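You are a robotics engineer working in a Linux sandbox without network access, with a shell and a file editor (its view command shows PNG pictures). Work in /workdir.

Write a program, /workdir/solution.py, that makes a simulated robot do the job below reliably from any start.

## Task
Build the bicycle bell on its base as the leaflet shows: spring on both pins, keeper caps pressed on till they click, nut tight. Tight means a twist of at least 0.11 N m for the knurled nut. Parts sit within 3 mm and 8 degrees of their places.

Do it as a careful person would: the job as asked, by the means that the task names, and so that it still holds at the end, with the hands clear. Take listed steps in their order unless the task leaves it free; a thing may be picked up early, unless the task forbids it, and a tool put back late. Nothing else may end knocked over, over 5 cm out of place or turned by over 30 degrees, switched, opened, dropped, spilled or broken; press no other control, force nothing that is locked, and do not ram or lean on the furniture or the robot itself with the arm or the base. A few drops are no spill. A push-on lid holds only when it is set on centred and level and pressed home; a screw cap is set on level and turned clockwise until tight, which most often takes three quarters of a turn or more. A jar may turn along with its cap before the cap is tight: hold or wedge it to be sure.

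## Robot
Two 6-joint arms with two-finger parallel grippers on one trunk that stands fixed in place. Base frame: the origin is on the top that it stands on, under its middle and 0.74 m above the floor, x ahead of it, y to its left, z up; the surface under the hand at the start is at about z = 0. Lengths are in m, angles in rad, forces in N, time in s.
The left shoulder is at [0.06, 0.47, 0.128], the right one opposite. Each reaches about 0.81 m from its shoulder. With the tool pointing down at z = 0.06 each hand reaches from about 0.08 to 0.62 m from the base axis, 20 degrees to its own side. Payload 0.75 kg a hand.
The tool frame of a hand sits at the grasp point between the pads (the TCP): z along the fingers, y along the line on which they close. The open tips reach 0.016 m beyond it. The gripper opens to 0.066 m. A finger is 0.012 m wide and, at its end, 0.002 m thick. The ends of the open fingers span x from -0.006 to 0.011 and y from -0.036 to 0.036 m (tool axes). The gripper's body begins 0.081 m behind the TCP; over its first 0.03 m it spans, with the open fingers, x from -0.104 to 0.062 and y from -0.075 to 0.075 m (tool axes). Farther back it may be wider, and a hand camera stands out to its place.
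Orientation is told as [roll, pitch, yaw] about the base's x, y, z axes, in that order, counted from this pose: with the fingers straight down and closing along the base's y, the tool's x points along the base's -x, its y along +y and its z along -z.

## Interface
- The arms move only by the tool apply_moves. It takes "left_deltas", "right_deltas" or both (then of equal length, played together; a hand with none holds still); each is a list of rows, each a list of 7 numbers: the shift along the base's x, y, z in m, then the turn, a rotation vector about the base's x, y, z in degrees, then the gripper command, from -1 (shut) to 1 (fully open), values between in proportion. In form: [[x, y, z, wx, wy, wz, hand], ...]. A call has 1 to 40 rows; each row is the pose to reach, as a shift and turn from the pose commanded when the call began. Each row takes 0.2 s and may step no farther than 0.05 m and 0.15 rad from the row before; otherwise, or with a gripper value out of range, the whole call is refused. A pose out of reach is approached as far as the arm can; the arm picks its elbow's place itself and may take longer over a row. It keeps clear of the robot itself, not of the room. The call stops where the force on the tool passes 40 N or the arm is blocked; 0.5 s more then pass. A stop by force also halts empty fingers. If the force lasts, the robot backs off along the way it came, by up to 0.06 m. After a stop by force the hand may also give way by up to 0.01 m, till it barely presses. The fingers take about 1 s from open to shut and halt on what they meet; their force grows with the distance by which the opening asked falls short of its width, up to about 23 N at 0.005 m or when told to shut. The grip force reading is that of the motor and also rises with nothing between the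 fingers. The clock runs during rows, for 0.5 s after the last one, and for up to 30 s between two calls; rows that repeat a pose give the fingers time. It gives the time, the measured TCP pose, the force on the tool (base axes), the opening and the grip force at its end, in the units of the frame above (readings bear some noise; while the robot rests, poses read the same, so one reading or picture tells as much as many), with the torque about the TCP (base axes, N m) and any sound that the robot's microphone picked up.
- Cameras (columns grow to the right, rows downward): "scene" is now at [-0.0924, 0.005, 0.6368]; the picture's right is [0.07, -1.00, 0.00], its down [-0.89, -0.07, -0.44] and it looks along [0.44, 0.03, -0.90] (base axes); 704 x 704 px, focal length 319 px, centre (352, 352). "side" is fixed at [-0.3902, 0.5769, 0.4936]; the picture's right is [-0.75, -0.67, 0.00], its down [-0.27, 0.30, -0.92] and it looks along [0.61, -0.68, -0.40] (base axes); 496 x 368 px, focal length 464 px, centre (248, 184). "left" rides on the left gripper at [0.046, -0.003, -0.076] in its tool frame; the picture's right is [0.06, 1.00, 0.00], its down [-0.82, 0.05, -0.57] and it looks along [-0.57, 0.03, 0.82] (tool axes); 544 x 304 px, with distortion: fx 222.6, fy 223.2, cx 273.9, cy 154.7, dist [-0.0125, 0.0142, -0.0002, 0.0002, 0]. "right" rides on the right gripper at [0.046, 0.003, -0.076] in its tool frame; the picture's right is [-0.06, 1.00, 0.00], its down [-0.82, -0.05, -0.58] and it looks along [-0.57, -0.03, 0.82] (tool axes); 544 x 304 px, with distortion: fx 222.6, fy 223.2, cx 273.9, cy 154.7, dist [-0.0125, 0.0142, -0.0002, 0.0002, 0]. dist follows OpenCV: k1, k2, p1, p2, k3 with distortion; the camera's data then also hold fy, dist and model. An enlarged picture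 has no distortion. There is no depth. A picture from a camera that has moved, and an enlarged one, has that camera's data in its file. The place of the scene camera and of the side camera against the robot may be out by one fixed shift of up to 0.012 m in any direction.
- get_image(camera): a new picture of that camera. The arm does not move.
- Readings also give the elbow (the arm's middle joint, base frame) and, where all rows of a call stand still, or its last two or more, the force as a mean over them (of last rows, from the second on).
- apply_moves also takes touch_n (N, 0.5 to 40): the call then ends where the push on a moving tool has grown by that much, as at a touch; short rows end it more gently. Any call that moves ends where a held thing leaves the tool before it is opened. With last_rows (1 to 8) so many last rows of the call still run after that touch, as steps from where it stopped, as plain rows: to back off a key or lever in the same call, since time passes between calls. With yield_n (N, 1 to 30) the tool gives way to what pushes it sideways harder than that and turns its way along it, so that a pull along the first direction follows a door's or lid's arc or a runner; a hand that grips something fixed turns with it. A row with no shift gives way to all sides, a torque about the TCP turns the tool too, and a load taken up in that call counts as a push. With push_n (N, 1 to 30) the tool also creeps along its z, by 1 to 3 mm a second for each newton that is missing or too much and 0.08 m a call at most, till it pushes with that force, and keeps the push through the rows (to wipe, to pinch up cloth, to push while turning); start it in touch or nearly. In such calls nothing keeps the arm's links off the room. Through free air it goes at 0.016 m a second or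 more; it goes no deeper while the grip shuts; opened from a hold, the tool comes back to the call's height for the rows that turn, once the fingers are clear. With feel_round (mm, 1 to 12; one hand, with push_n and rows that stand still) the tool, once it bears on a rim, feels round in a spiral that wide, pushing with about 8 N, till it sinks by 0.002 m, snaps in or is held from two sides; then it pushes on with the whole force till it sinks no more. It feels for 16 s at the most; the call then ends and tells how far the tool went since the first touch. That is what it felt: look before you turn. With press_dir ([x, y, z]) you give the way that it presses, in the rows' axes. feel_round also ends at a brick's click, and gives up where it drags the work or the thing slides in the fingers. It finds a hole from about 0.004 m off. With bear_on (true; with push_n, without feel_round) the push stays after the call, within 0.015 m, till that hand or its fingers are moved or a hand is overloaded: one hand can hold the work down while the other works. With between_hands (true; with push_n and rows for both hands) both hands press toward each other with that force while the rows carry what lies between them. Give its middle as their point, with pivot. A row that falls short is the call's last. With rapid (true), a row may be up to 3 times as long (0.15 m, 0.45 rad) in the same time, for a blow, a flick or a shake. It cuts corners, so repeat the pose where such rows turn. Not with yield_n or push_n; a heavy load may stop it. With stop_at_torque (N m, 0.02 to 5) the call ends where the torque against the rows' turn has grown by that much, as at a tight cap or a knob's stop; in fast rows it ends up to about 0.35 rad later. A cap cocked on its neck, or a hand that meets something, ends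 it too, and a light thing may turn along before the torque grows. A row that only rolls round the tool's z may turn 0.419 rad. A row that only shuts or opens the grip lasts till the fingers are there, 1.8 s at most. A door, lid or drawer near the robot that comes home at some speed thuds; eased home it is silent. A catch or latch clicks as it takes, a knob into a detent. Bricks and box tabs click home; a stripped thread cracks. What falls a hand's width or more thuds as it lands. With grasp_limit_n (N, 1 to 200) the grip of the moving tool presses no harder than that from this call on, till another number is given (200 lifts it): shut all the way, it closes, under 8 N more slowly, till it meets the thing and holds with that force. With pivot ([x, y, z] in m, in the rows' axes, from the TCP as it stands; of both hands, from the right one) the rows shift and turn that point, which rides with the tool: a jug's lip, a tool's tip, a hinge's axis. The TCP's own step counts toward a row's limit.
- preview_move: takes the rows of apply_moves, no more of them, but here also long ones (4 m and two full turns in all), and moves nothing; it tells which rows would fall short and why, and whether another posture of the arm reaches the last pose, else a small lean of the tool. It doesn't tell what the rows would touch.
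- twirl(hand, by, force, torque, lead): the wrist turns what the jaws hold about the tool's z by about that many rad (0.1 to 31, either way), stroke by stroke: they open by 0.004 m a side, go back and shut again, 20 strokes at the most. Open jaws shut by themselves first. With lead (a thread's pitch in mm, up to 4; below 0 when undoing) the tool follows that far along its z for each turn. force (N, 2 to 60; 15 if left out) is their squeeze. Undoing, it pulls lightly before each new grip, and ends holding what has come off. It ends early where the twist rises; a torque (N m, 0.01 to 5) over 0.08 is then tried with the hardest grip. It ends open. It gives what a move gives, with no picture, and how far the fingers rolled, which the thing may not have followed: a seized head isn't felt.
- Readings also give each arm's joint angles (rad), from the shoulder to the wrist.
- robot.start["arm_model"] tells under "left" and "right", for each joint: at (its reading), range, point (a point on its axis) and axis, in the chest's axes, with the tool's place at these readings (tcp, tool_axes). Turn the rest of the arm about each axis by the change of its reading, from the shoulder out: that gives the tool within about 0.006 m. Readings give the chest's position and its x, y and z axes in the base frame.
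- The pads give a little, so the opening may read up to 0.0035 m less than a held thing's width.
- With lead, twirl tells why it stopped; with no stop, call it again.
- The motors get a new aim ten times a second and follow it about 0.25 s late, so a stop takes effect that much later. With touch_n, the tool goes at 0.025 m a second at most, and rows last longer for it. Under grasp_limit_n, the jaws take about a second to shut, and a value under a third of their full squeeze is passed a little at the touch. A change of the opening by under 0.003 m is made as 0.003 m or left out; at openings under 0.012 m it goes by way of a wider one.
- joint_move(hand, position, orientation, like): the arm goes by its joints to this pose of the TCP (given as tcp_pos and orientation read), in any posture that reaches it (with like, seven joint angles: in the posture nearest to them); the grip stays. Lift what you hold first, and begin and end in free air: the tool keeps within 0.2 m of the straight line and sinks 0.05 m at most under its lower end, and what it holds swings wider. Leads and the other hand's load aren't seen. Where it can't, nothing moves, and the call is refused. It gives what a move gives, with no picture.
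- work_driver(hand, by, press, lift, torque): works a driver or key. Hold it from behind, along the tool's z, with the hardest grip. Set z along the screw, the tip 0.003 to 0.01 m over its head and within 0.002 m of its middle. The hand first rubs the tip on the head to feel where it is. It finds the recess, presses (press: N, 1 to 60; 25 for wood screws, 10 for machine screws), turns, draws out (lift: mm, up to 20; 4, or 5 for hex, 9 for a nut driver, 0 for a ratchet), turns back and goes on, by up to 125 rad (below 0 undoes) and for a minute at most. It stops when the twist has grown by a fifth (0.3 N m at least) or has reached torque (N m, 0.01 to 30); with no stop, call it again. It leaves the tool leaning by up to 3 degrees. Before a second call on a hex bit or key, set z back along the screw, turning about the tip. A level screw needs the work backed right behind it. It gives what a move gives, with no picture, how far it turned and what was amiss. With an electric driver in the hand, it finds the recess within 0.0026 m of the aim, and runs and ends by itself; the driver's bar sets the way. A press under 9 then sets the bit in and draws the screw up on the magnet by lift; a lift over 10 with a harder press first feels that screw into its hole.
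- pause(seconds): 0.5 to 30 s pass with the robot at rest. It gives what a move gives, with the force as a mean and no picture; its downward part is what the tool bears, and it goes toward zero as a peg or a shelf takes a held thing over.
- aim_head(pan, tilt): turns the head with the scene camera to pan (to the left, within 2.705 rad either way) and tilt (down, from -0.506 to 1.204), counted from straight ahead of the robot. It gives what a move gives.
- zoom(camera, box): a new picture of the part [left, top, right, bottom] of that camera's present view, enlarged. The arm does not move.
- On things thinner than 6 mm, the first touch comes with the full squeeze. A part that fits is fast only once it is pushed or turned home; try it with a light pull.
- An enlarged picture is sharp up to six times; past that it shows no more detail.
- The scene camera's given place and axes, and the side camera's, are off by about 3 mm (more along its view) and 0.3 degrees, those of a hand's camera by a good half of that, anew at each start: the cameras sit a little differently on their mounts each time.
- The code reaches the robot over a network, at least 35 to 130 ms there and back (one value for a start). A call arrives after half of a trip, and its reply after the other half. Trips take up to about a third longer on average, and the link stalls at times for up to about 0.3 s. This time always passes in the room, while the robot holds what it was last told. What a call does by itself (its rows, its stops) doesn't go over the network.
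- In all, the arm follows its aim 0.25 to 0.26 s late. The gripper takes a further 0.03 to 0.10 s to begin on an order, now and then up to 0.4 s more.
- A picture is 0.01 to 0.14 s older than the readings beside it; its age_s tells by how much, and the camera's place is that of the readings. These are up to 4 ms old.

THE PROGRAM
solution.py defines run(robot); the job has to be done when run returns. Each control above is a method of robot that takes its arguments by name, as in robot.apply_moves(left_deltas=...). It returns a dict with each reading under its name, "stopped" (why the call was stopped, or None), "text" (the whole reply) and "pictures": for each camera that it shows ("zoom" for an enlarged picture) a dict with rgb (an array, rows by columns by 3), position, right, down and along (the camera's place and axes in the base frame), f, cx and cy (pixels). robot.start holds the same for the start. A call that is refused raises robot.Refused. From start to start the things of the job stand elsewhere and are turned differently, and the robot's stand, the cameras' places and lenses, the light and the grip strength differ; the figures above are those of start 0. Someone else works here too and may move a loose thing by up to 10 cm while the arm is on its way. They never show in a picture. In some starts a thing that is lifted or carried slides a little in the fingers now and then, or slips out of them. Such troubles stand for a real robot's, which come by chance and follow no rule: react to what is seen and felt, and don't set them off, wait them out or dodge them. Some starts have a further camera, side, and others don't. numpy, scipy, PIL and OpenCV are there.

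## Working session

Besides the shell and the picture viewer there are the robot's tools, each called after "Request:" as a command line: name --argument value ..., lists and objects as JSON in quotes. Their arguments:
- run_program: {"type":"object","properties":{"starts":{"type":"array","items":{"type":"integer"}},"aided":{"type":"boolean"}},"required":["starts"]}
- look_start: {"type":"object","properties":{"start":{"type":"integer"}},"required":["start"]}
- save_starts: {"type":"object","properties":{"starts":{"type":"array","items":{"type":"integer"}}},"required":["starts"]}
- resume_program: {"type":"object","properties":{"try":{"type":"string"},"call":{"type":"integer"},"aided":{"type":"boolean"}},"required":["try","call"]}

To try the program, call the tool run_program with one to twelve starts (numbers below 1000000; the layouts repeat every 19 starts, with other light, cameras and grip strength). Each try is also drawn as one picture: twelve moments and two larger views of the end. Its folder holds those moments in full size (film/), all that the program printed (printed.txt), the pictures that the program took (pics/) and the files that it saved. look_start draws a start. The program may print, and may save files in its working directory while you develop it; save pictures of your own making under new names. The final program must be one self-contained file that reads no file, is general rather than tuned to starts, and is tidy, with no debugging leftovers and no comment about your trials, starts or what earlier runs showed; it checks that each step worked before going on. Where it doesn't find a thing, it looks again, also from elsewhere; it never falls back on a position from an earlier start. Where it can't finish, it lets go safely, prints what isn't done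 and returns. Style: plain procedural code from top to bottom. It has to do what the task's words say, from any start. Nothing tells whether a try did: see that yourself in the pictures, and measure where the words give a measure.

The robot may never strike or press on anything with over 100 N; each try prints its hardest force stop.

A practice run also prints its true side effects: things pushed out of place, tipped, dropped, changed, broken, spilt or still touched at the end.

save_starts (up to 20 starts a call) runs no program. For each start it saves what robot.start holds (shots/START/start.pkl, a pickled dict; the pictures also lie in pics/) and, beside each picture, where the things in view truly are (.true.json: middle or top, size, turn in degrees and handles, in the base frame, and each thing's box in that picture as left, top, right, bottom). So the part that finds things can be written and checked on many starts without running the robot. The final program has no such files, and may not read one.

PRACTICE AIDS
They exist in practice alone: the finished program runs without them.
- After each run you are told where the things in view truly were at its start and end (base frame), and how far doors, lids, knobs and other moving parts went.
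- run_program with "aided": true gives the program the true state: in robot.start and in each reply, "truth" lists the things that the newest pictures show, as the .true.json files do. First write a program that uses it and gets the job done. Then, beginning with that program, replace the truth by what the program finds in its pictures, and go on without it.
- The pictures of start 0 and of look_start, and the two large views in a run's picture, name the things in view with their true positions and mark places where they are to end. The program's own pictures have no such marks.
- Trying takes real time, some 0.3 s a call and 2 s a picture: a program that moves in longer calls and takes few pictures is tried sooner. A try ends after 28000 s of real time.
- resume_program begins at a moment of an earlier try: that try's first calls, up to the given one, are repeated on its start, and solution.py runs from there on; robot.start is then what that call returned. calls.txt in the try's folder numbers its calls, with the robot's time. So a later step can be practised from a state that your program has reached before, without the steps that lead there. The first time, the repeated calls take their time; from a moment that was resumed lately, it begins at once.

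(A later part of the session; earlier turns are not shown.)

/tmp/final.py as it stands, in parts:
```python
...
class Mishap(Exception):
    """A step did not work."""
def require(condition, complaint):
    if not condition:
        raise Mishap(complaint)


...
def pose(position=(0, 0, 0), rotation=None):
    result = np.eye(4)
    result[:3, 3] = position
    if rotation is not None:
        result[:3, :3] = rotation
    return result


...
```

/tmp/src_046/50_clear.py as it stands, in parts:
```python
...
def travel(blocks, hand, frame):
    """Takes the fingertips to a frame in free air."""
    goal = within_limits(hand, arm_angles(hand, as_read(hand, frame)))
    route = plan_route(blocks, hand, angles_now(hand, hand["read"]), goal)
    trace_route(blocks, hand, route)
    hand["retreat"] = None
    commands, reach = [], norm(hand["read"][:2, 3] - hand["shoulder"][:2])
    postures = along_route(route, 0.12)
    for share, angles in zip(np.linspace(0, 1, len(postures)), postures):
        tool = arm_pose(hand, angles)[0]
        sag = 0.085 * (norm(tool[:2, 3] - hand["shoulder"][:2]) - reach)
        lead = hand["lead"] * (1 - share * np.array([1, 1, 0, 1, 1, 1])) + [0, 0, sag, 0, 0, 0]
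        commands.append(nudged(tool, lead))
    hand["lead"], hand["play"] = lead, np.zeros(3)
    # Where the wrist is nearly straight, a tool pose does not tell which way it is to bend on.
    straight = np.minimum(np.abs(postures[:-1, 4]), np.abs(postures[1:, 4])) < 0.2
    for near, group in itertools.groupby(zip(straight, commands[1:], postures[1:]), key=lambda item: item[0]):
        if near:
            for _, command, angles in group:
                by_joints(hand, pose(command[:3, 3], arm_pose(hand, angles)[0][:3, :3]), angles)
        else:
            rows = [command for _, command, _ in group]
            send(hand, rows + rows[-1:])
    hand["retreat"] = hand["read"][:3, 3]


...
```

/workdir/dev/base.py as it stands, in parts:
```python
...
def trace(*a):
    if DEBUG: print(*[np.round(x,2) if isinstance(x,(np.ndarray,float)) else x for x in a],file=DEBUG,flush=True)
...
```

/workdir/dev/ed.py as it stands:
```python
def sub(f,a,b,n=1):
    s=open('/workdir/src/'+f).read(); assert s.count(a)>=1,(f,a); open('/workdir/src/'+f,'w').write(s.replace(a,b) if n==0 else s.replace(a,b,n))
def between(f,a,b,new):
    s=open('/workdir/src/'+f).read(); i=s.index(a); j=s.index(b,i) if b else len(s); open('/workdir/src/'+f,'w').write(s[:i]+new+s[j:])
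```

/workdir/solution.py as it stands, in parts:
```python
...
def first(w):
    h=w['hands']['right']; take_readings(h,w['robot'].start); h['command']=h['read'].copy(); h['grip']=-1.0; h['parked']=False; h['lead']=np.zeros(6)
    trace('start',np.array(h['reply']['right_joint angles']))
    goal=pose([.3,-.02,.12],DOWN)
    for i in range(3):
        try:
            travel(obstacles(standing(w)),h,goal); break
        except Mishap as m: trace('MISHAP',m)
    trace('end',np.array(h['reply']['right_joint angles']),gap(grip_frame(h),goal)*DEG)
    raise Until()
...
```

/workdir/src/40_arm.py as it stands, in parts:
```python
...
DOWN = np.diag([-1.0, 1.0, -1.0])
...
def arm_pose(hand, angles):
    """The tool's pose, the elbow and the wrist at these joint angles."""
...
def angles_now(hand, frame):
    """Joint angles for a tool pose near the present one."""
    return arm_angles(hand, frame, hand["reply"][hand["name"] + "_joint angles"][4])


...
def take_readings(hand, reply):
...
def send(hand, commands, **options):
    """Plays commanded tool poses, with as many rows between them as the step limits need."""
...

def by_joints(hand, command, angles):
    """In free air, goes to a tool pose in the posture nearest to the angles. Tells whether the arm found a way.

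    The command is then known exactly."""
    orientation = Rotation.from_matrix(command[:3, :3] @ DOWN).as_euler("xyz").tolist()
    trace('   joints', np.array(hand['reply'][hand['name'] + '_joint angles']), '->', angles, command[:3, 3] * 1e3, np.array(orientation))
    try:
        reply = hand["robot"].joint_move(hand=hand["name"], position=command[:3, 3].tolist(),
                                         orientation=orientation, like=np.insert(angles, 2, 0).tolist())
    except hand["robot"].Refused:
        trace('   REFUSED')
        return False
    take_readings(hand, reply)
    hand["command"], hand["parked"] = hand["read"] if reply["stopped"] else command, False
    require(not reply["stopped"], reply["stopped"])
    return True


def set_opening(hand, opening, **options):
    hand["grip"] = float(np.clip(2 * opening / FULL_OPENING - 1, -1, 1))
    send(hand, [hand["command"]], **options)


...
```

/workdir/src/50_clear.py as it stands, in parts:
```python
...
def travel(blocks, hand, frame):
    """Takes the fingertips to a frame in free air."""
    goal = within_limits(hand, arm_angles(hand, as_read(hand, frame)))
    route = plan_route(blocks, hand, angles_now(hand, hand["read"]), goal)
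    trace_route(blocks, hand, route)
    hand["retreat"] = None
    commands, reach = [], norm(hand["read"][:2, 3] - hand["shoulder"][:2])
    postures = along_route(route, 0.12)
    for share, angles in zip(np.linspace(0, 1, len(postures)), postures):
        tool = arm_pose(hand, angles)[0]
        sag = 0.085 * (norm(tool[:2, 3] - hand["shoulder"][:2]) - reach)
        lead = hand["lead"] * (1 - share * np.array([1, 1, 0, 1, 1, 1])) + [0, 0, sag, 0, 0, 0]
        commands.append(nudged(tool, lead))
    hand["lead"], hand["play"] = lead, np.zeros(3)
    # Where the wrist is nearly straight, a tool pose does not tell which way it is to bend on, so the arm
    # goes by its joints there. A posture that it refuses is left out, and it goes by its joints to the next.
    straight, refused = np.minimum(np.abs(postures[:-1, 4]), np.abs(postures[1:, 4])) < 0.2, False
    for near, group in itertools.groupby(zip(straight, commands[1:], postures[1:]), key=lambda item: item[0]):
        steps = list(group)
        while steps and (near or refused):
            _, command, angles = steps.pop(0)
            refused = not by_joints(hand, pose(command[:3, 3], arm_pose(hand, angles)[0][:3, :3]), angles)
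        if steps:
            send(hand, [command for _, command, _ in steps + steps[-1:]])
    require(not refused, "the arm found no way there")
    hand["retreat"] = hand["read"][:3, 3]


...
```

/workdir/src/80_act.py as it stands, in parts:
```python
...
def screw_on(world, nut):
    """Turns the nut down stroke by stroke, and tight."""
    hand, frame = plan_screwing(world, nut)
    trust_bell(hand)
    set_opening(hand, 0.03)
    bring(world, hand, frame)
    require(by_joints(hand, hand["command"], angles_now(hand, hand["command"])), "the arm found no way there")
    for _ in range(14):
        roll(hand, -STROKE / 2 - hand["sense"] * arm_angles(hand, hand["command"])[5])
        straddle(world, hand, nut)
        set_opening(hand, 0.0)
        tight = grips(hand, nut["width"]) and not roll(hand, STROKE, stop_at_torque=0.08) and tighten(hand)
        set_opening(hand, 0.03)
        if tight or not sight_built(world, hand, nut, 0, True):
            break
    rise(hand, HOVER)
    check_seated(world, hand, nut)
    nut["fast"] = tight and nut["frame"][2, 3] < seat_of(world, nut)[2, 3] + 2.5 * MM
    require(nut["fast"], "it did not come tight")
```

Request:
resume_program --try "047_start122" --call 157

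```text
start 122: the program ran to its end; ended at 230 s after 13 calls; force stops 0; side effects: bl nut is still touched; bl nut does not stay where it was left; picture: runs/049_start122/film.png
truly, at the start (base frame, m): thumb lever middle [0.206, -0.214, 0.032], turned 86.0 degrees; return spring middle [0.205, -0.117, 0.025], turned 86.0 degrees; step gear middle [0.293, -0.227, 0.027], turned 86.0 degrees; bell rotor middle [0.312, -0.09, 0.027], turned 136.0 degrees; striker ring middle [0.239, 0.114, 0.025], turned 75.0 degrees; striker ring middle [0.253, 0.167, 0.025], turned 75.0 degrees; bell dome middle [0.343, 0.182, 0.018], turned -159.0 degrees; keeper cap middle [0.266, 0.215, 0.024], turned 75.0 degrees; keeper cap middle [0.278, 0.259, 0.024], turned 75.0 degrees; knurled nut middle [0.066, -0.037, 0.007], turned -174.0 degrees; gear board middle [0.247, -0.169, 0.016], turned 86.0 degrees; dome board middle [0.204, 0.196, 0.013], turned 75.0 degrees
truly, at the end (base frame, m): thumb lever middle [0.206, -0.214, 0.032], turned 86.0 degrees; return spring middle [0.205, -0.117, 0.025], turned 86.0 degrees; step gear middle [0.293, -0.227, 0.027], turned 86.0 degrees; bell rotor middle [0.312, -0.09, 0.027], turned 136.0 degrees; striker ring middle [0.239, 0.114, 0.025], turned 75.0 degrees; striker ring middle [0.253, 0.167, 0.025], turned 75.0 degrees; bell dome middle [0.343, 0.182, 0.018], turned -159.0 degrees; keeper cap middle [0.266, 0.215, 0.024], turned 75.0 degrees; keeper cap middle [0.278, 0.259, 0.024], turned 75.0 degrees; knurled nut middle [0.3, -0.019, 0.133], turned 93.0 degrees; gear board middle [0.247, -0.169, 0.016], turned 86.0 degrees; dome board middle [0.204, 0.196, 0.013], turned 75.0 degrees
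stopped before lever time 70
```

```bash
cd /workdir; cut -c1-200 runs/049_start122/dbg.txt
```

```text
start [ 1.54 -0.29  0.    1.99 -2.98 -0.15  3.05]
  travel right 4 [87. 91. 86.] [87. 86.]
   joints [ 1.54 -0.29  0.    1.99 -2.98 -0.15  3.05] -> [ 1.54 -0.29  1.99 -2.97 -0.15  3.04] [ 70.37  -9.67 339.55] [ 0.25 -1.29  1.3 ]
   joints [ 1.54 -0.29  0.    1.99 -3.   -0.15  3.07] -> [ 1.54 -0.31  1.99 -2.97 -0.17  3.02] [ 70.   -13.15 344.07] [ 0.18 -1.29  1.38]
   joints [ 1.54 -0.29  0.    1.99 -2.99 -0.17  3.04] -> [ 1.54 -0.33  1.98 -2.98 -0.2   2.99] [ 69.47 -18.98 351.27] [ 0.05 -1.29  1.51]
   joints [ 1.54 -0.3   0.    1.99 -3.   -0.19  3.01] -> [ 1.53 -0.32  1.97 -2.95 -0.18  2.96] [ 71.12 -16.3  358.64] [ 0.06 -1.32  1.5 ]
   joints [ 1.54 -0.3   0.    1.99 -2.98 -0.19  2.99] -> [ 1.52 -0.31  1.95 -2.91 -0.15  2.93] [ 74.4  -10.04 367.12] [ 0.15 -1.35  1.41]
   joints [ 1.52 -0.3   0.    1.96 -2.89 -0.17  2.92] -> [ 1.52 -0.29  1.93 -2.85 -0.12  2.9 ] [ 79.16  -2.95 377.03] [ 0.28 -1.38  1.27]
   joints [ 1.52 -0.29  0.    1.94 -2.83 -0.13  2.87] -> [ 1.51 -0.27  1.9  -2.78 -0.07  2.85] [ 85.73   4.66 388.11] [ 0.49 -1.42  1.03]
   joints [ 1.51 -0.27  0.    1.92 -2.84 -0.09  2.91] -> [ 1.49 -0.24  1.88 -2.71 -0.03  2.81] [ 94.47  12.49 399.97] [ 0.84 -1.44  0.66]
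   joints [ 1.5  -0.24  0.    1.89 -2.78 -0.04  2.88] -> [ 1.48 -0.22  1.85 -2.63  0.02  2.76] [105.62  20.19 412.17] [ 1.29 -1.44  0.18]
   joints [ 1.48 -0.22  0.    1.85 -2.73  0.    2.85] -> [ 1.47 -0.19  1.81 -2.55  0.08  2.7 ] [119.39  27.4  424.17] [ 1.66 -1.42 -0.23]
   joints [ 1.47 -0.19  0.    1.82 -2.6   0.05  2.75] -> [ 1.46 -0.16  1.78 -2.45  0.14  2.64] [135.83  33.77 435.35] [ 1.88 -1.37 -0.51]
   joints [ 1.46 -0.16  0.    1.78 -2.42  0.12  2.61] -> [ 1.44 -0.13  1.74 -2.36  0.2   2.58] [154.85  38.97 445.07] [ 1.99 -1.33 -0.68]
end [ 1.1   0.62  0.    0.93 -0.08  1.63  1.1 ] [ 0.95 -0.26 -2.03  0.74 -0.09 -0.08]
```

```bash
cd /workdir; python - <<'E'
exec(open('dev/ed.py').read())
sub('50_clear.py','''    require(not refused, "the arm found no way there")
''','''    if refused:
        hand["lead"] = np.zeros(6)
        raise Mishap("the arm found no way there")
''')
E
sed -i "s/h\['lead'\]=np.zeros(6)/h['lead']=np.array([0,0,.04,0,0,0.])/" solution.py; cat solution.py; sed -n 176,200p runs/047_start122/calls.txt
```

```text
exec(open('/workdir/dev/base.py').read())
def first(w):
    h=w['hands']['right']; take_readings(h,w['robot'].start); h['command']=h['read'].copy(); h['grip']=-1.0; h['parked']=False; h['lead']=np.array([0,0,.04,0,0,0.])
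    trace('start',np.array(h['reply']['right_joint angles']))
    goal=pose([.3,-.02,.12],DOWN)
    for i in range(3):
        try:
            travel(obstacles(standing(w)),h,goal); break
        except Mishap as m: trace('MISHAP',m)
    trace('end',np.array(h['reply']['right_joint angles']),gap(grip_frame(h),goal)*DEG)
    raise Until()
def run(robot): dev_run(robot, resume=('047_start122', 258), first=first, until='lever')
176 244.5 s apply_moves
177 249.2 s apply_moves
178 250.4 s apply_moves
179 253.8 s apply_moves
180 255.1 s apply_moves
181 260.9 s apply_moves
182 262.1 s apply_moves
183 266.6 s apply_moves
184 267.8 s apply_moves
185 272.2 s apply_moves
186 273.4 s apply_moves
187 277.6 s apply_moves
188 278.9 s apply_moves
189 282.4 s joint_move
190 283.1 s joint_move
191 284.0 s joint_move
192 284.8 s joint_move
193 286.0 s apply_moves
194 290.3 s apply_moves
195 291.5 s apply_moves
196 296.7 s apply_moves
197 297.9 s apply_moves
198 302.5 s apply_moves
199 303.5 s joint_move
200 304.8 s apply_moves
```

Request:
resume_program --try "047_start122" --call 157

```text
start 122: the program ran to its end; ended at 238 s after 50 calls; force stops 0; side effects: bl nut is still touched; bl nut does not stay where it was left; picture: runs/050_start122/film.png
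truly, at the start (base frame, m): thumb lever middle [0.206, -0.214, 0.032], turned 86.0 degrees; return spring middle [0.205, -0.117, 0.025], turned 86.0 degrees; step gear middle [0.293, -0.227, 0.027], turned 86.0 degrees; bell rotor middle [0.312, -0.09, 0.027], turned 136.0 degrees; striker ring middle [0.239, 0.114, 0.025], turned 75.0 degrees; striker ring middle [0.253, 0.167, 0.025], turned 75.0 degrees; bell dome middle [0.343, 0.182, 0.018], turned -159.0 degrees; keeper cap middle [0.266, 0.215, 0.024], turned 75.0 degrees; keeper cap middle [0.278, 0.259, 0.024], turned 75.0 degrees; knurled nut middle [0.066, -0.037, 0.007], turned -174.0 degrees; gear board middle [0.247, -0.169, 0.016], turned 86.0 degrees; dome board middle [0.204, 0.196, 0.013], turned 75.0 degrees
truly, at the end (base frame, m): thumb lever middle [0.206, -0.214, 0.032], turned 86.0 degrees; return spring middle [0.205, -0.117, 0.025], turned 86.0 degrees; step gear middle [0.293, -0.227, 0.027], turned 86.0 degrees; bell rotor middle [0.312, -0.09, 0.027], turned 136.0 degrees; striker ring middle [0.239, 0.114, 0.025], turned 75.0 degrees; striker ring middle [0.253, 0.167, 0.025], turned 75.0 degrees; bell dome middle [0.343, 0.182, 0.018], turned -159.0 degrees; keeper cap middle [0.266, 0.215, 0.024], turned 75.0 degrees; keeper cap middle [0.278, 0.259, 0.024], turned 75.0 degrees; knurled nut middle [0.3, -0.02, 0.131], turned 93.0 degrees; gear board middle [0.247, -0.169, 0.016], turned 86.0 degrees; dome board middle [0.204, 0.196, 0.013], turned 75.0 degrees
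stopped before lever time 34
```

```bash
cd /workdir; cut -c1-200 runs/050_start122/dbg.txt
```

```text
start [ 1.54 -0.29  0.    1.99 -2.98 -0.15  3.05]
  travel right 4 [87. 91. 86.] [87. 86.]
   joints [ 1.54 -0.29  0.    1.99 -2.98 -0.15  3.05] -> [ 1.54 -0.29  1.99 -2.97 -0.15  3.04] [ 70.37  -9.67 379.55] [ 0.25 -1.29  1.3 ]
   joints [ 1.53 -0.29  0.    1.88 -3.01 -0.28  3.08] -> [ 1.54 -0.31  1.99 -2.97 -0.17  3.02] [ 70.   -13.15 384.07] [ 0.18 -1.29  1.38]
   joints [ 1.53 -0.29  0.    1.87 -3.   -0.3   3.05] -> [ 1.54 -0.33  1.98 -2.98 -0.2   2.99] [ 69.47 -18.98 391.27] [ 0.05 -1.29  1.51]
   joints [ 1.53 -0.3   0.    1.87 -3.04 -0.32  3.05] -> [ 1.53 -0.32  1.97 -2.95 -0.18  2.96] [ 71.12 -16.3  398.64] [ 0.06 -1.32  1.5 ]
   joints [ 1.53 -0.3   0.    1.85 -3.05 -0.32  3.06] -> [ 1.52 -0.31  1.95 -2.91 -0.15  2.93] [ 74.4  -10.04 407.12] [ 0.15 -1.35  1.41]
   joints [ 1.53 -0.3   0.    1.84 -3.02 -0.29  3.04] -> [ 1.52 -0.29  1.93 -2.85 -0.12  2.9 ] [ 79.16  -2.95 417.03] [ 0.28 -1.38  1.27]
   joints [ 1.52 -0.29  0.    1.81 -3.01 -0.26  3.06] -> [ 1.51 -0.27  1.9  -2.78 -0.07  2.85] [ 85.73   4.66 428.11] [ 0.49 -1.42  1.03]
   joints [ 1.5  -0.27  0.    1.78 -2.97 -0.22  3.04] -> [ 1.49 -0.24  1.88 -2.71 -0.03  2.81] [ 94.47  12.49 439.97] [ 0.84 -1.44  0.66]
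   REFUSED
   joints [ 1.5  -0.27  0.    1.78 -2.97 -0.22  3.04] -> [ 1.48 -0.22  1.85 -2.63  0.02  2.76] [105.62  20.19 452.17] [ 1.29 -1.44  0.18]
   REFUSED
   joints [ 1.5  -0.27  0.    1.78 -2.97 -0.22  3.04] -> [ 1.47 -0.19  1.81 -2.55  0.08  2.7 ] [119.39  27.4  464.17] [ 1.66 -1.42 -0.23]
   REFUSED
   joints [ 1.5  -0.27  0.    1.78 -2.97 -0.22  3.04] -> [ 1.46 -0.16  1.78 -2.45  0.14  2.64] [135.83  33.77 475.35] [ 1.88 -1.37 -0.51]
   REFUSED
   joints [ 1.5  -0.27  0.    1.78 -2.97 -0.22  3.04] -> [ 1.44 -0.13  1.74 -2.36  0.2   2.58] [154.85  38.97 485.07] [ 1.99 -1.33 -0.68]
   REFUSED
   joints [ 1.5  -0.27  0.    1.78 -2.97 -0.22  3.04] -> [ 1.43 -0.1   1.7  -2.26  0.27  2.51] [176.18  42.73 492.67] [ 2.04 -1.27 -0.8 ]
   REFUSED
   joints [ 1.5  -0.27  0.    1.78 -2.97 -0.22  3.04] -> [ 1.41 -0.06  1.66 -2.15  0.34  2.44] [199.38  44.84 497.53] [ 2.03 -1.23 -0.88]
   REFUSED
   joints [ 1.5  -0.27  0.    1.78 -2.97 -0.22  3.04] -> [ 1.39 -0.03  1.62 -2.04  0.41  2.37] [223.86  45.17 499.11] [ 1.99 -1.18 -0.94]
   REFUSED
   joints [ 1.5  -0.27  0.    1.78 -2.97 -0.22  3.04] -> [ 1.38  0.01  1.58 -1.93  0.48  2.3 ] [248.88  43.74 497.01] [ 1.93 -1.15 -0.97]
   REFUSED
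   joints [ 1.5  -0.27  0.    1.78 -2.97 -0.22  3.04] -> [ 1.36  0.05  1.54 -1.81  0.55  2.23] [273.63  40.63 491.  ] [ 1.83 -1.12 -0.99]
   REFUSED
   joints [ 1.5  -0.27  0.    1.78 -2.97 -0.22  3.04] -> [ 1.34  0.08  1.49 -1.7   0.63  2.15] [297.24  36.06 481.05] [ 1.72 -1.1  -0.98]
   REFUSED
   joints [ 1.5  -0.27  0.    1.78 -2.97 -0.22  3.04] -> [ 1.32  0.12  1.45 -1.58  0.7   2.07] [318.91  30.33 467.34] [ 1.58 -1.08 -0.96]
   REFUSED
   joints [ 1.5  -0.27  0.    1.78 -2.97 -0.22  3.04] -> [ 1.31  0.16  1.41 -1.47  0.78  2.  ] [337.92  23.79 450.27] [ 1.42 -1.06 -0.91]
   REFUSED
   joints [ 1.5  -0.27  0.    1.78 -2.97 -0.22  3.04] -> [ 1.29  0.2   1.36 -1.35  0.85  1.92] [353.69  16.85 430.39] [ 1.25 -1.04 -0.84]
   REFUSED
   joints [ 1.5  -0.27  0.    1.78 -2.97 -0.22  3.04] -> [ 1.27  0.24  1.32 -1.23  0.93  1.85] [365.85   9.89 408.41] [ 1.07 -1.01 -0.76]
   REFUSED
   joints [ 1.5  -0.27  0.    1.78 -2.97 -0.22  3.04] -> [ 1.25  0.27  1.28 -1.12  1.    1.77] [374.23   3.26 385.15] [ 0.88 -0.98 -0.66]
   REFUSED
   joints [ 1.5  -0.27  0.    1.78 -2.97 -0.22  3.04] -> [ 1.24  0.31  1.23 -1.01  1.07  1.7 ] [378.87  -2.74 361.42] [ 0.7  -0.93 -0.56]
   REFUSED
   joints [ 1.5  -0.27  0.    1.78 -2.97 -0.22  3.04] -> [ 1.22  0.34  1.19 -0.9   1.14  1.63] [380.01  -7.91 338.03] [ 0.54 -0.87 -0.47]
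   REFUSED
   joints [ 1.5  -0.27  0.    1.78 -2.97 -0.22  3.04] -> [ 1.2   0.38  1.15 -0.79  1.21  1.56] [378.05 -12.13 315.67] [ 0.41 -0.79 -0.39]
   REFUSED
   joints [ 1.5  -0.27  0.    1.78 -2.97 -0.22  3.04] -> [ 1.19  0.41  1.12 -0.69  1.28  1.5 ] [373.51 -15.37 294.95] [ 0.29 -0.71 -0.33]
   REFUSED
   joints [ 1.5  -0.27  0.    1.78 -2.97 -0.22  3.04] -> [ 1.17  0.44  1.08 -0.59  1.34  1.43] [366.98 -17.69 276.28] [ 0.2  -0.63 -0.27]
   REFUSED
   joints [ 1.5  -0.27  0.    1.78 -2.97 -0.22  3.04] -> [ 1.16  0.47  1.04 -0.5   1.4   1.37] [359.06 -19.18 259.93] [ 0.12 -0.54 -0.22]
   REFUSED
   joints [ 1.5  -0.27  0.    1.78 -2.97 -0.22  3.04] -> [ 1.15  0.5   1.01 -0.42  1.45  1.32] [350.35 -20.   246.02] [ 0.06 -0.45 -0.17]
   REFUSED
   joints [ 1.5  -0.27  0.    1.78 -2.97 -0.22  3.04] -> [ 1.14  0.53  0.98 -0.34  1.51  1.27] [341.38 -20.3  234.51] [ 0.02 -0.36 -0.13]
   REFUSED
   joints [ 1.5  -0.27  0.    1.78 -2.97 -0.22  3.04] -> [ 1.12  0.55  0.95 -0.26  1.55  1.22] [332.6  -20.24 225.26] [-0.01 -0.28 -0.1 ]
   REFUSED
   joints [ 1.5  -0.27  0.    1.78 -2.97 -0.22  3.04] -> [ 1.11  0.57  0.93 -0.2   1.59  1.18] [324.4  -19.97 218.04] [-0.03 -0.2  -0.07]
   REFUSED
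   joints [ 1.5  -0.27  0.    1.78 -2.97 -0.22  3.04] -> [ 1.11  0.59  0.91 -0.14  1.63  1.14] [317.06 -19.6  212.59] [-0.05 -0.13 -0.04]
   REFUSED
   joints [ 1.5  -0.27  0.    1.78 -2.97 -0.22  3.04] -> [ 1.1   0.61  0.89 -0.09  1.66  1.11] [310.8  -19.22 208.61] [-0.06 -0.08 -0.02]
   REFUSED
   joints [ 1.5  -0.27  0.    1.78 -2.97 -0.22  3.04] -> [ 1.1   0.61  0.91 -0.08  1.65  1.1 ] [308.8  -18.94 201.36] [-0.06 -0.06 -0.01]
   REFUSED
   joints [ 1.5  -0.27  0.    1.78 -2.97 -0.22  3.04] -> [ 1.1   0.61  0.94 -0.08  1.62  1.1 ] [308.8  -18.94 193.74] [-0.06 -0.06 -0.01]
   REFUSED
   joints [ 1.5  -0.27  0.    1.78 -2.97 -0.22  3.04] -> [ 1.1   0.61  0.95 -0.08  1.61  1.1 ] [308.75 -19.03 189.03] [-0.06 -0.06 -0.01]
   REFUSED
   joints [ 1.5  -0.27  0.    1.78 -2.97 -0.22  3.04] -> [ 1.1   0.61  0.96 -0.08  1.6   1.11] [308.72 -19.08 187.42] [-0.06 -0.06 -0.01]
   REFUSED
MISHAP the arm found no way there
  travel right 4 [106.  92.  86.] [106.  86.]
   joints [ 1.49 -0.27  0.    1.76 -2.9  -0.24  2.92] -> [ 1.48 -0.27  1.73 -2.86 -0.19  2.9 ] [ 90.36   4.62 451.05] [ 0.52 -1.48  1.02]
   joints [ 1.48 -0.27  0.    1.74 -2.85 -0.2   2.89] -> [ 1.48 -0.25  1.71 -2.8  -0.15  2.86] [ 95.59  10.74 460.11] [ 1.1  -1.5   0.43]
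   joints [ 1.48 -0.25  0.    1.72 -2.83 -0.17  2.89] -> [ 1.47 -0.23  1.69 -2.73 -0.1   2.82] [102.73  17.05 469.81] [ 1.72 -1.48 -0.21]
   joints [ 1.47 -0.22  0.    1.7  -2.8  -0.12  2.88] -> [ 1.46 -0.2   1.67 -2.65 -0.05  2.77] [112.07  23.28 479.76] [ 2.06 -1.44 -0.58]
   joints [ 1.46 -0.2   0.    1.68 -2.72 -0.06  2.83] -> [ 1.44 -0.18  1.64 -2.57  0.    2.72] [123.85  29.19 489.5 ] [ 2.21 -1.39 -0.76]
   joints [ 1.44 -0.18  0.    1.65 -2.66 -0.01  2.81] -> [ 1.43 -0.15  1.61 -2.48  0.06  2.66] [138.2   34.51 498.48] [ 2.28 -1.33 -0.87]
   joints [ 1.43 -0.15  0.    1.62 -2.52  0.05  2.69] -> [ 1.42 -0.12  1.59 -2.39  0.12  2.6 ] [155.11  38.99 506.1 ] [ 2.3  -1.28 -0.95]
   joints [ 1.42 -0.12  0.    1.59 -2.36  0.11  2.57] -> [ 1.41 -0.09  1.56 -2.29  0.19  2.53] [174.43  42.43 511.77] [ 2.29 -1.22 -1.  ]
   joints [ 1.41 -0.08  0.    1.55 -2.19  0.17  2.43] -> [ 1.39 -0.05  1.52 -2.19  0.26  2.47] [195.86  44.65 514.88] [ 2.25 -1.17 -1.04]
end [ 1.1   0.62  0.    0.94 -0.08  1.62  1.11] [ 0.68  0.43 -0.14  0.74 -0.21  0.03]
```

```bash
cd /workdir; python - <<'E'
exec(open('dev/ed.py').read())
between('50_clear.py','    # Where the wrist is nearly straight','    hand["retreat"] = hand["read"][:3, 3]','''    # Where the wrist is nearly straight, a tool pose does not tell which way it is to bend on.
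    straight = np.minimum(np.abs(postures[:-1, 4]), np.abs(postures[1:, 4])) < 0.2
    for near, group in itertools.groupby(zip(straight, commands[1:], postures[1:]), key=lambda item: item[0]):
        if near:
            for _, command, angles in group:
                by_joints(hand, pose(command[:3, 3], arm_pose(hand, angles)[0][:3, :3]), angles)
        else:
            rows = [command for _, command, _ in group]
            send(hand, rows + rows[-1:])
''')
between('40_arm.py','def by_joints','def set_opening','''def by_joints(hand, command, angles):
    """In free air, goes to a tool pose in the posture nearest to the angles. The command is then known exactly."""
    orientation = Rotation.from_matrix(command[:3, :3] @ DOWN).as_euler("xyz").tolist()
    trace('   joints', np.array(hand['reply'][hand['name'] + '_joint angles']), '->', angles, command[:3, 3] * 1e3, np.array(orientation))
    try:
        reply = hand["robot"].joint_move(hand=hand["name"], position=command[:3, 3].tolist(),
                                         orientation=orientation, like=np.insert(angles, 2, 0).tolist())
    except hand["robot"].Refused:
        # The journey ends here, so the offset that was reckoned for its goal no longer holds.
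        hand["lead"] = np.zeros(6)
        raise
    take_readings(hand, reply)
    hand["command"], hand["parked"] = hand["read"] if reply["stopped"] else command, False
    require(not reply["stopped"], reply["stopped"])


''')
sub('80_act.py','''    require(by_joints(hand, hand["command"], angles_now(hand, hand["command"])), "the arm found no way there")
''','''    by_joints(hand, hand["command"], angles_now(hand, hand["command"]))
''')
E
sed -i "s/except Mishap as m/except (Mishap,w['robot'].Refused) as m/" solution.py; python dev/build.py /tmp/final.py; diff dev/final_046.py /tmp/final.py
```

```text
unused top: set()
shadow in add_prism {'corner'}
shadow in outlines {'low', 'high'}
shadow in zoom_on {'low', 'high'}
shadow in lying_poses {'lean'}
shadow in plan_press {'lean'}
shadow in plan_shove {'lean'}
lines 2798 long 0
740c740
< def arm_angles(hand, frame, wrist=0):
---
> def arm_angles(hand, frame, forearm=0.0):
743c743
<     The wrist bends to the side that the sign of wrist gives, or else to that which asks less roll of the forearm."""
---
>     Of the wrist's two ways to bend, it takes the one that keeps the forearm's roll nearer to the given angle."""
750c750
<     side = math.copysign(1, wrist or rest[0, 2])
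---
>     side = math.copysign(1, rest[:2, 2] @ [math.cos(forearm), hand["sense"] * math.sin(forearm)])
759c759
<     return arm_angles(hand, frame, hand["reply"][hand["name"] + "_joint angles"][5])
---
>     return arm_angles(hand, frame, hand["reply"][hand["name"] + "_joint angles"][4])
857,861c857,866
<     take_readings(hand, hand["robot"].joint_move(hand=hand["name"], position=command[:3, 3].tolist(),
<                                                  orientation=orientation, like=np.insert(angles, 2, 0).tolist()))
<     stopped = hand["reply"]["stopped"]
<     hand["command"], hand["parked"] = hand["read"] if stopped else command, False
<     require(not stopped, stopped)
---
>     try:
>         reply = hand["robot"].joint_move(hand=hand["name"], position=command[:3, 3].tolist(),
>                                          orientation=orientation, like=np.insert(angles, 2, 0).tolist())
>     except hand["robot"].Refused:
>         # The journey ends here, so the offset that was reckoned for its goal no longer holds.
>         hand["lead"] = np.zeros(6)
>         raise
>     take_readings(hand, reply)
>     hand["command"], hand["parked"] = hand["read"] if reply["stopped"] else command, False
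>     require(not reply["stopped"], reply["stopped"])
1040c1045
<     return within_limits(hand, arm_angles(hand, frame, angles[4]))
---
>     return within_limits(hand, arm_angles(hand, frame, angles[3]))
1628,1629c1633,1635
<     top = arm_angles(hand, as_read(hand, shifted(frame, height * UP)), angles[4])
<     if top[2] < 0.5 or abs(top[4]) < 0.25 or abs(top[3] - angles[3]) > 0.7 or (top != within_limits(hand, top)).any():
---
>     top = arm_angles(hand, as_read(hand, shifted(frame, height * UP)), angles[3])
>     flips = top[4] * np.sign(angles[4]) < 0.25 or abs(top[3] - angles[3]) > 0.7
>     if top[2] < 0.5 or flips or (top != within_limits(hand, top)).any():
```

Request:
resume_program --try "047_start122" --call 157

```text
start 122: the program ran to its end; ended at 236 s after 19 calls; force stops 0; side effects: bl nut is still touched; bl nut does not stay where it was left; picture: runs/051_start122/film.png
truly, at the start (base frame, m): thumb lever middle [0.206, -0.214, 0.032], turned 86.0 degrees; return spring middle [0.205, -0.117, 0.025], turned 86.0 degrees; step gear middle [0.293, -0.227, 0.027], turned 86.0 degrees; bell rotor middle [0.312, -0.09, 0.027], turned 136.0 degrees; striker ring middle [0.239, 0.114, 0.025], turned 75.0 degrees; striker ring middle [0.253, 0.167, 0.025], turned 75.0 degrees; bell dome middle [0.343, 0.182, 0.018], turned -159.0 degrees; keeper cap middle [0.266, 0.215, 0.024], turned 75.0 degrees; keeper cap middle [0.278, 0.259, 0.024], turned 75.0 degrees; knurled nut middle [0.066, -0.037, 0.007], turned -174.0 degrees; gear board middle [0.247, -0.169, 0.016], turned 86.0 degrees; dome board middle [0.204, 0.196, 0.013], turned 75.0 degrees
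truly, at the end (base frame, m): thumb lever middle [0.206, -0.214, 0.032], turned 86.0 degrees; return spring middle [0.205, -0.117, 0.025], turned 86.0 degrees; step gear middle [0.293, -0.227, 0.027], turned 86.0 degrees; bell rotor middle [0.312, -0.09, 0.027], turned 136.0 degrees; striker ring middle [0.239, 0.114, 0.025], turned 75.0 degrees; striker ring middle [0.253, 0.167, 0.025], turned 75.0 degrees; bell dome middle [0.343, 0.182, 0.018], turned -159.0 degrees; keeper cap middle [0.266, 0.215, 0.024], turned 75.0 degrees; keeper cap middle [0.278, 0.259, 0.024], turned 75.0 degrees; knurled nut middle [0.3, -0.02, 0.131], turned 93.0 degrees; gear board middle [0.247, -0.169, 0.016], turned 86.0 degrees; dome board middle [0.204, 0.196, 0.013], turned 75.0 degrees
stopped before lever time 21
```

```bash
cd /workdir; cut -c1-200 runs/051_start122/dbg.txt
```

```text
start [ 1.54 -0.29  0.    1.99 -2.98 -0.15  3.05]
  travel right 4 [87. 91. 86.] [87. 86.]
   joints [ 1.54 -0.29  0.    1.99 -2.98 -0.15  3.05] -> [ 1.54 -0.29  1.99 -2.97 -0.15  3.04] [ 70.37  -9.67 379.55] [ 0.25 -1.29  1.3 ]
   joints [ 1.53 -0.29  0.    1.88 -3.01 -0.28  3.08] -> [ 1.54 -0.31  1.99 -2.97 -0.17  3.02] [ 70.   -13.15 384.07] [ 0.18 -1.29  1.38]
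   joints [ 1.53 -0.29  0.    1.87 -3.   -0.3   3.05] -> [ 1.54 -0.33  1.98 -2.98 -0.2   2.99] [ 69.47 -18.98 391.27] [ 0.05 -1.29  1.51]
   joints [ 1.53 -0.3   0.    1.87 -3.04 -0.32  3.05] -> [ 1.53 -0.32  1.97 -2.95 -0.18  2.96] [ 71.12 -16.3  398.64] [ 0.06 -1.32  1.5 ]
   joints [ 1.53 -0.3   0.    1.85 -3.05 -0.32  3.06] -> [ 1.52 -0.31  1.95 -2.91 -0.15  2.93] [ 74.4  -10.04 407.12] [ 0.15 -1.35  1.41]
   joints [ 1.53 -0.3   0.    1.84 -3.02 -0.29  3.04] -> [ 1.52 -0.29  1.93 -2.85 -0.12  2.9 ] [ 79.16  -2.95 417.03] [ 0.28 -1.38  1.27]
   joints [ 1.52 -0.29  0.    1.81 -3.01 -0.26  3.06] -> [ 1.51 -0.27  1.9  -2.78 -0.07  2.85] [ 85.73   4.66 428.11] [ 0.49 -1.42  1.03]
   joints [ 1.5  -0.27  0.    1.78 -2.97 -0.22  3.04] -> [ 1.49 -0.24  1.88 -2.71 -0.03  2.81] [ 94.47  12.49 439.97] [ 0.84 -1.44  0.66]
MISHAP it found no way there; nothing moved
  travel right 4 [106.  92.  86.] [106.  86.]
   joints [ 1.49 -0.27  0.    1.77 -2.91 -0.23  2.93] -> [ 1.48 -0.27  1.73 -2.86 -0.19  2.9 ] [ 90.36   4.62 451.05] [ 0.52 -1.48  1.02]
   joints [ 1.49 -0.27  0.    1.74 -2.86 -0.2   2.9 ] -> [ 1.48 -0.25  1.71 -2.8  -0.15  2.86] [ 95.59  10.74 460.11] [ 1.1  -1.5   0.43]
   joints [ 1.48 -0.25  0.    1.72 -2.83 -0.16  2.9 ] -> [ 1.47 -0.23  1.69 -2.73 -0.1   2.82] [102.73  17.05 469.81] [ 1.72 -1.48 -0.21]
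   joints [ 1.47 -0.22  0.    1.7  -2.71 -0.12  2.8 ] -> [ 1.46 -0.2   1.67 -2.65 -0.05  2.77] [112.07  23.28 479.76] [ 2.06 -1.44 -0.58]
   joints [ 1.46 -0.2   0.    1.68 -2.68 -0.07  2.8 ] -> [ 1.44 -0.18  1.64 -2.57  0.    2.72] [123.85  29.19 489.5 ] [ 2.21 -1.39 -0.76]
   joints [ 1.44 -0.17  0.    1.65 -2.64 -0.02  2.78] -> [ 1.43 -0.15  1.61 -2.48  0.06  2.66] [138.2   34.51 498.48] [ 2.28 -1.33 -0.87]
   joints [ 1.43 -0.15  0.    1.62 -2.46  0.04  2.63] -> [ 1.42 -0.12  1.59 -2.39  0.12  2.6 ] [155.11  38.99 506.1 ] [ 2.3  -1.28 -0.95]
   joints [ 1.42 -0.12  0.    1.59 -2.29  0.1   2.49] -> [ 1.41 -0.09  1.56 -2.29  0.19  2.53] [174.43  42.43 511.77] [ 2.29 -1.22 -1.  ]
   joints [ 1.4  -0.08  0.    1.56 -2.26  0.17  2.5 ] -> [ 1.39 -0.05  1.52 -2.19  0.26  2.47] [195.86  44.65 514.88] [ 2.25 -1.17 -1.04]
end [ 1.1   0.61  0.    0.95 -0.08  1.62  1.11] [ 0.6   0.5  -0.11  0.62  0.09 -0.07]
```

```bash
cd /workdir; python dev/build.py solution.py; cp solution.py dev/final_052.py; rm -rf /tmp/src_052; cp -r src /tmp/src_052; grep -c "trace\|open(" solution.py; python -c "import ast;ast.parse(open('/workdir/solution.py').read())"
```

```text
unused top: set()
shadow in add_prism {'corner'}
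shadow in outlines {'low', 'high'}
shadow in zoom_on {'low', 'high'}
shadow in lying_poses {'lean'}
shadow in plan_press {'lean'}
shadow in plan_shove {'lean'}
lines 2798 long 0
0
```

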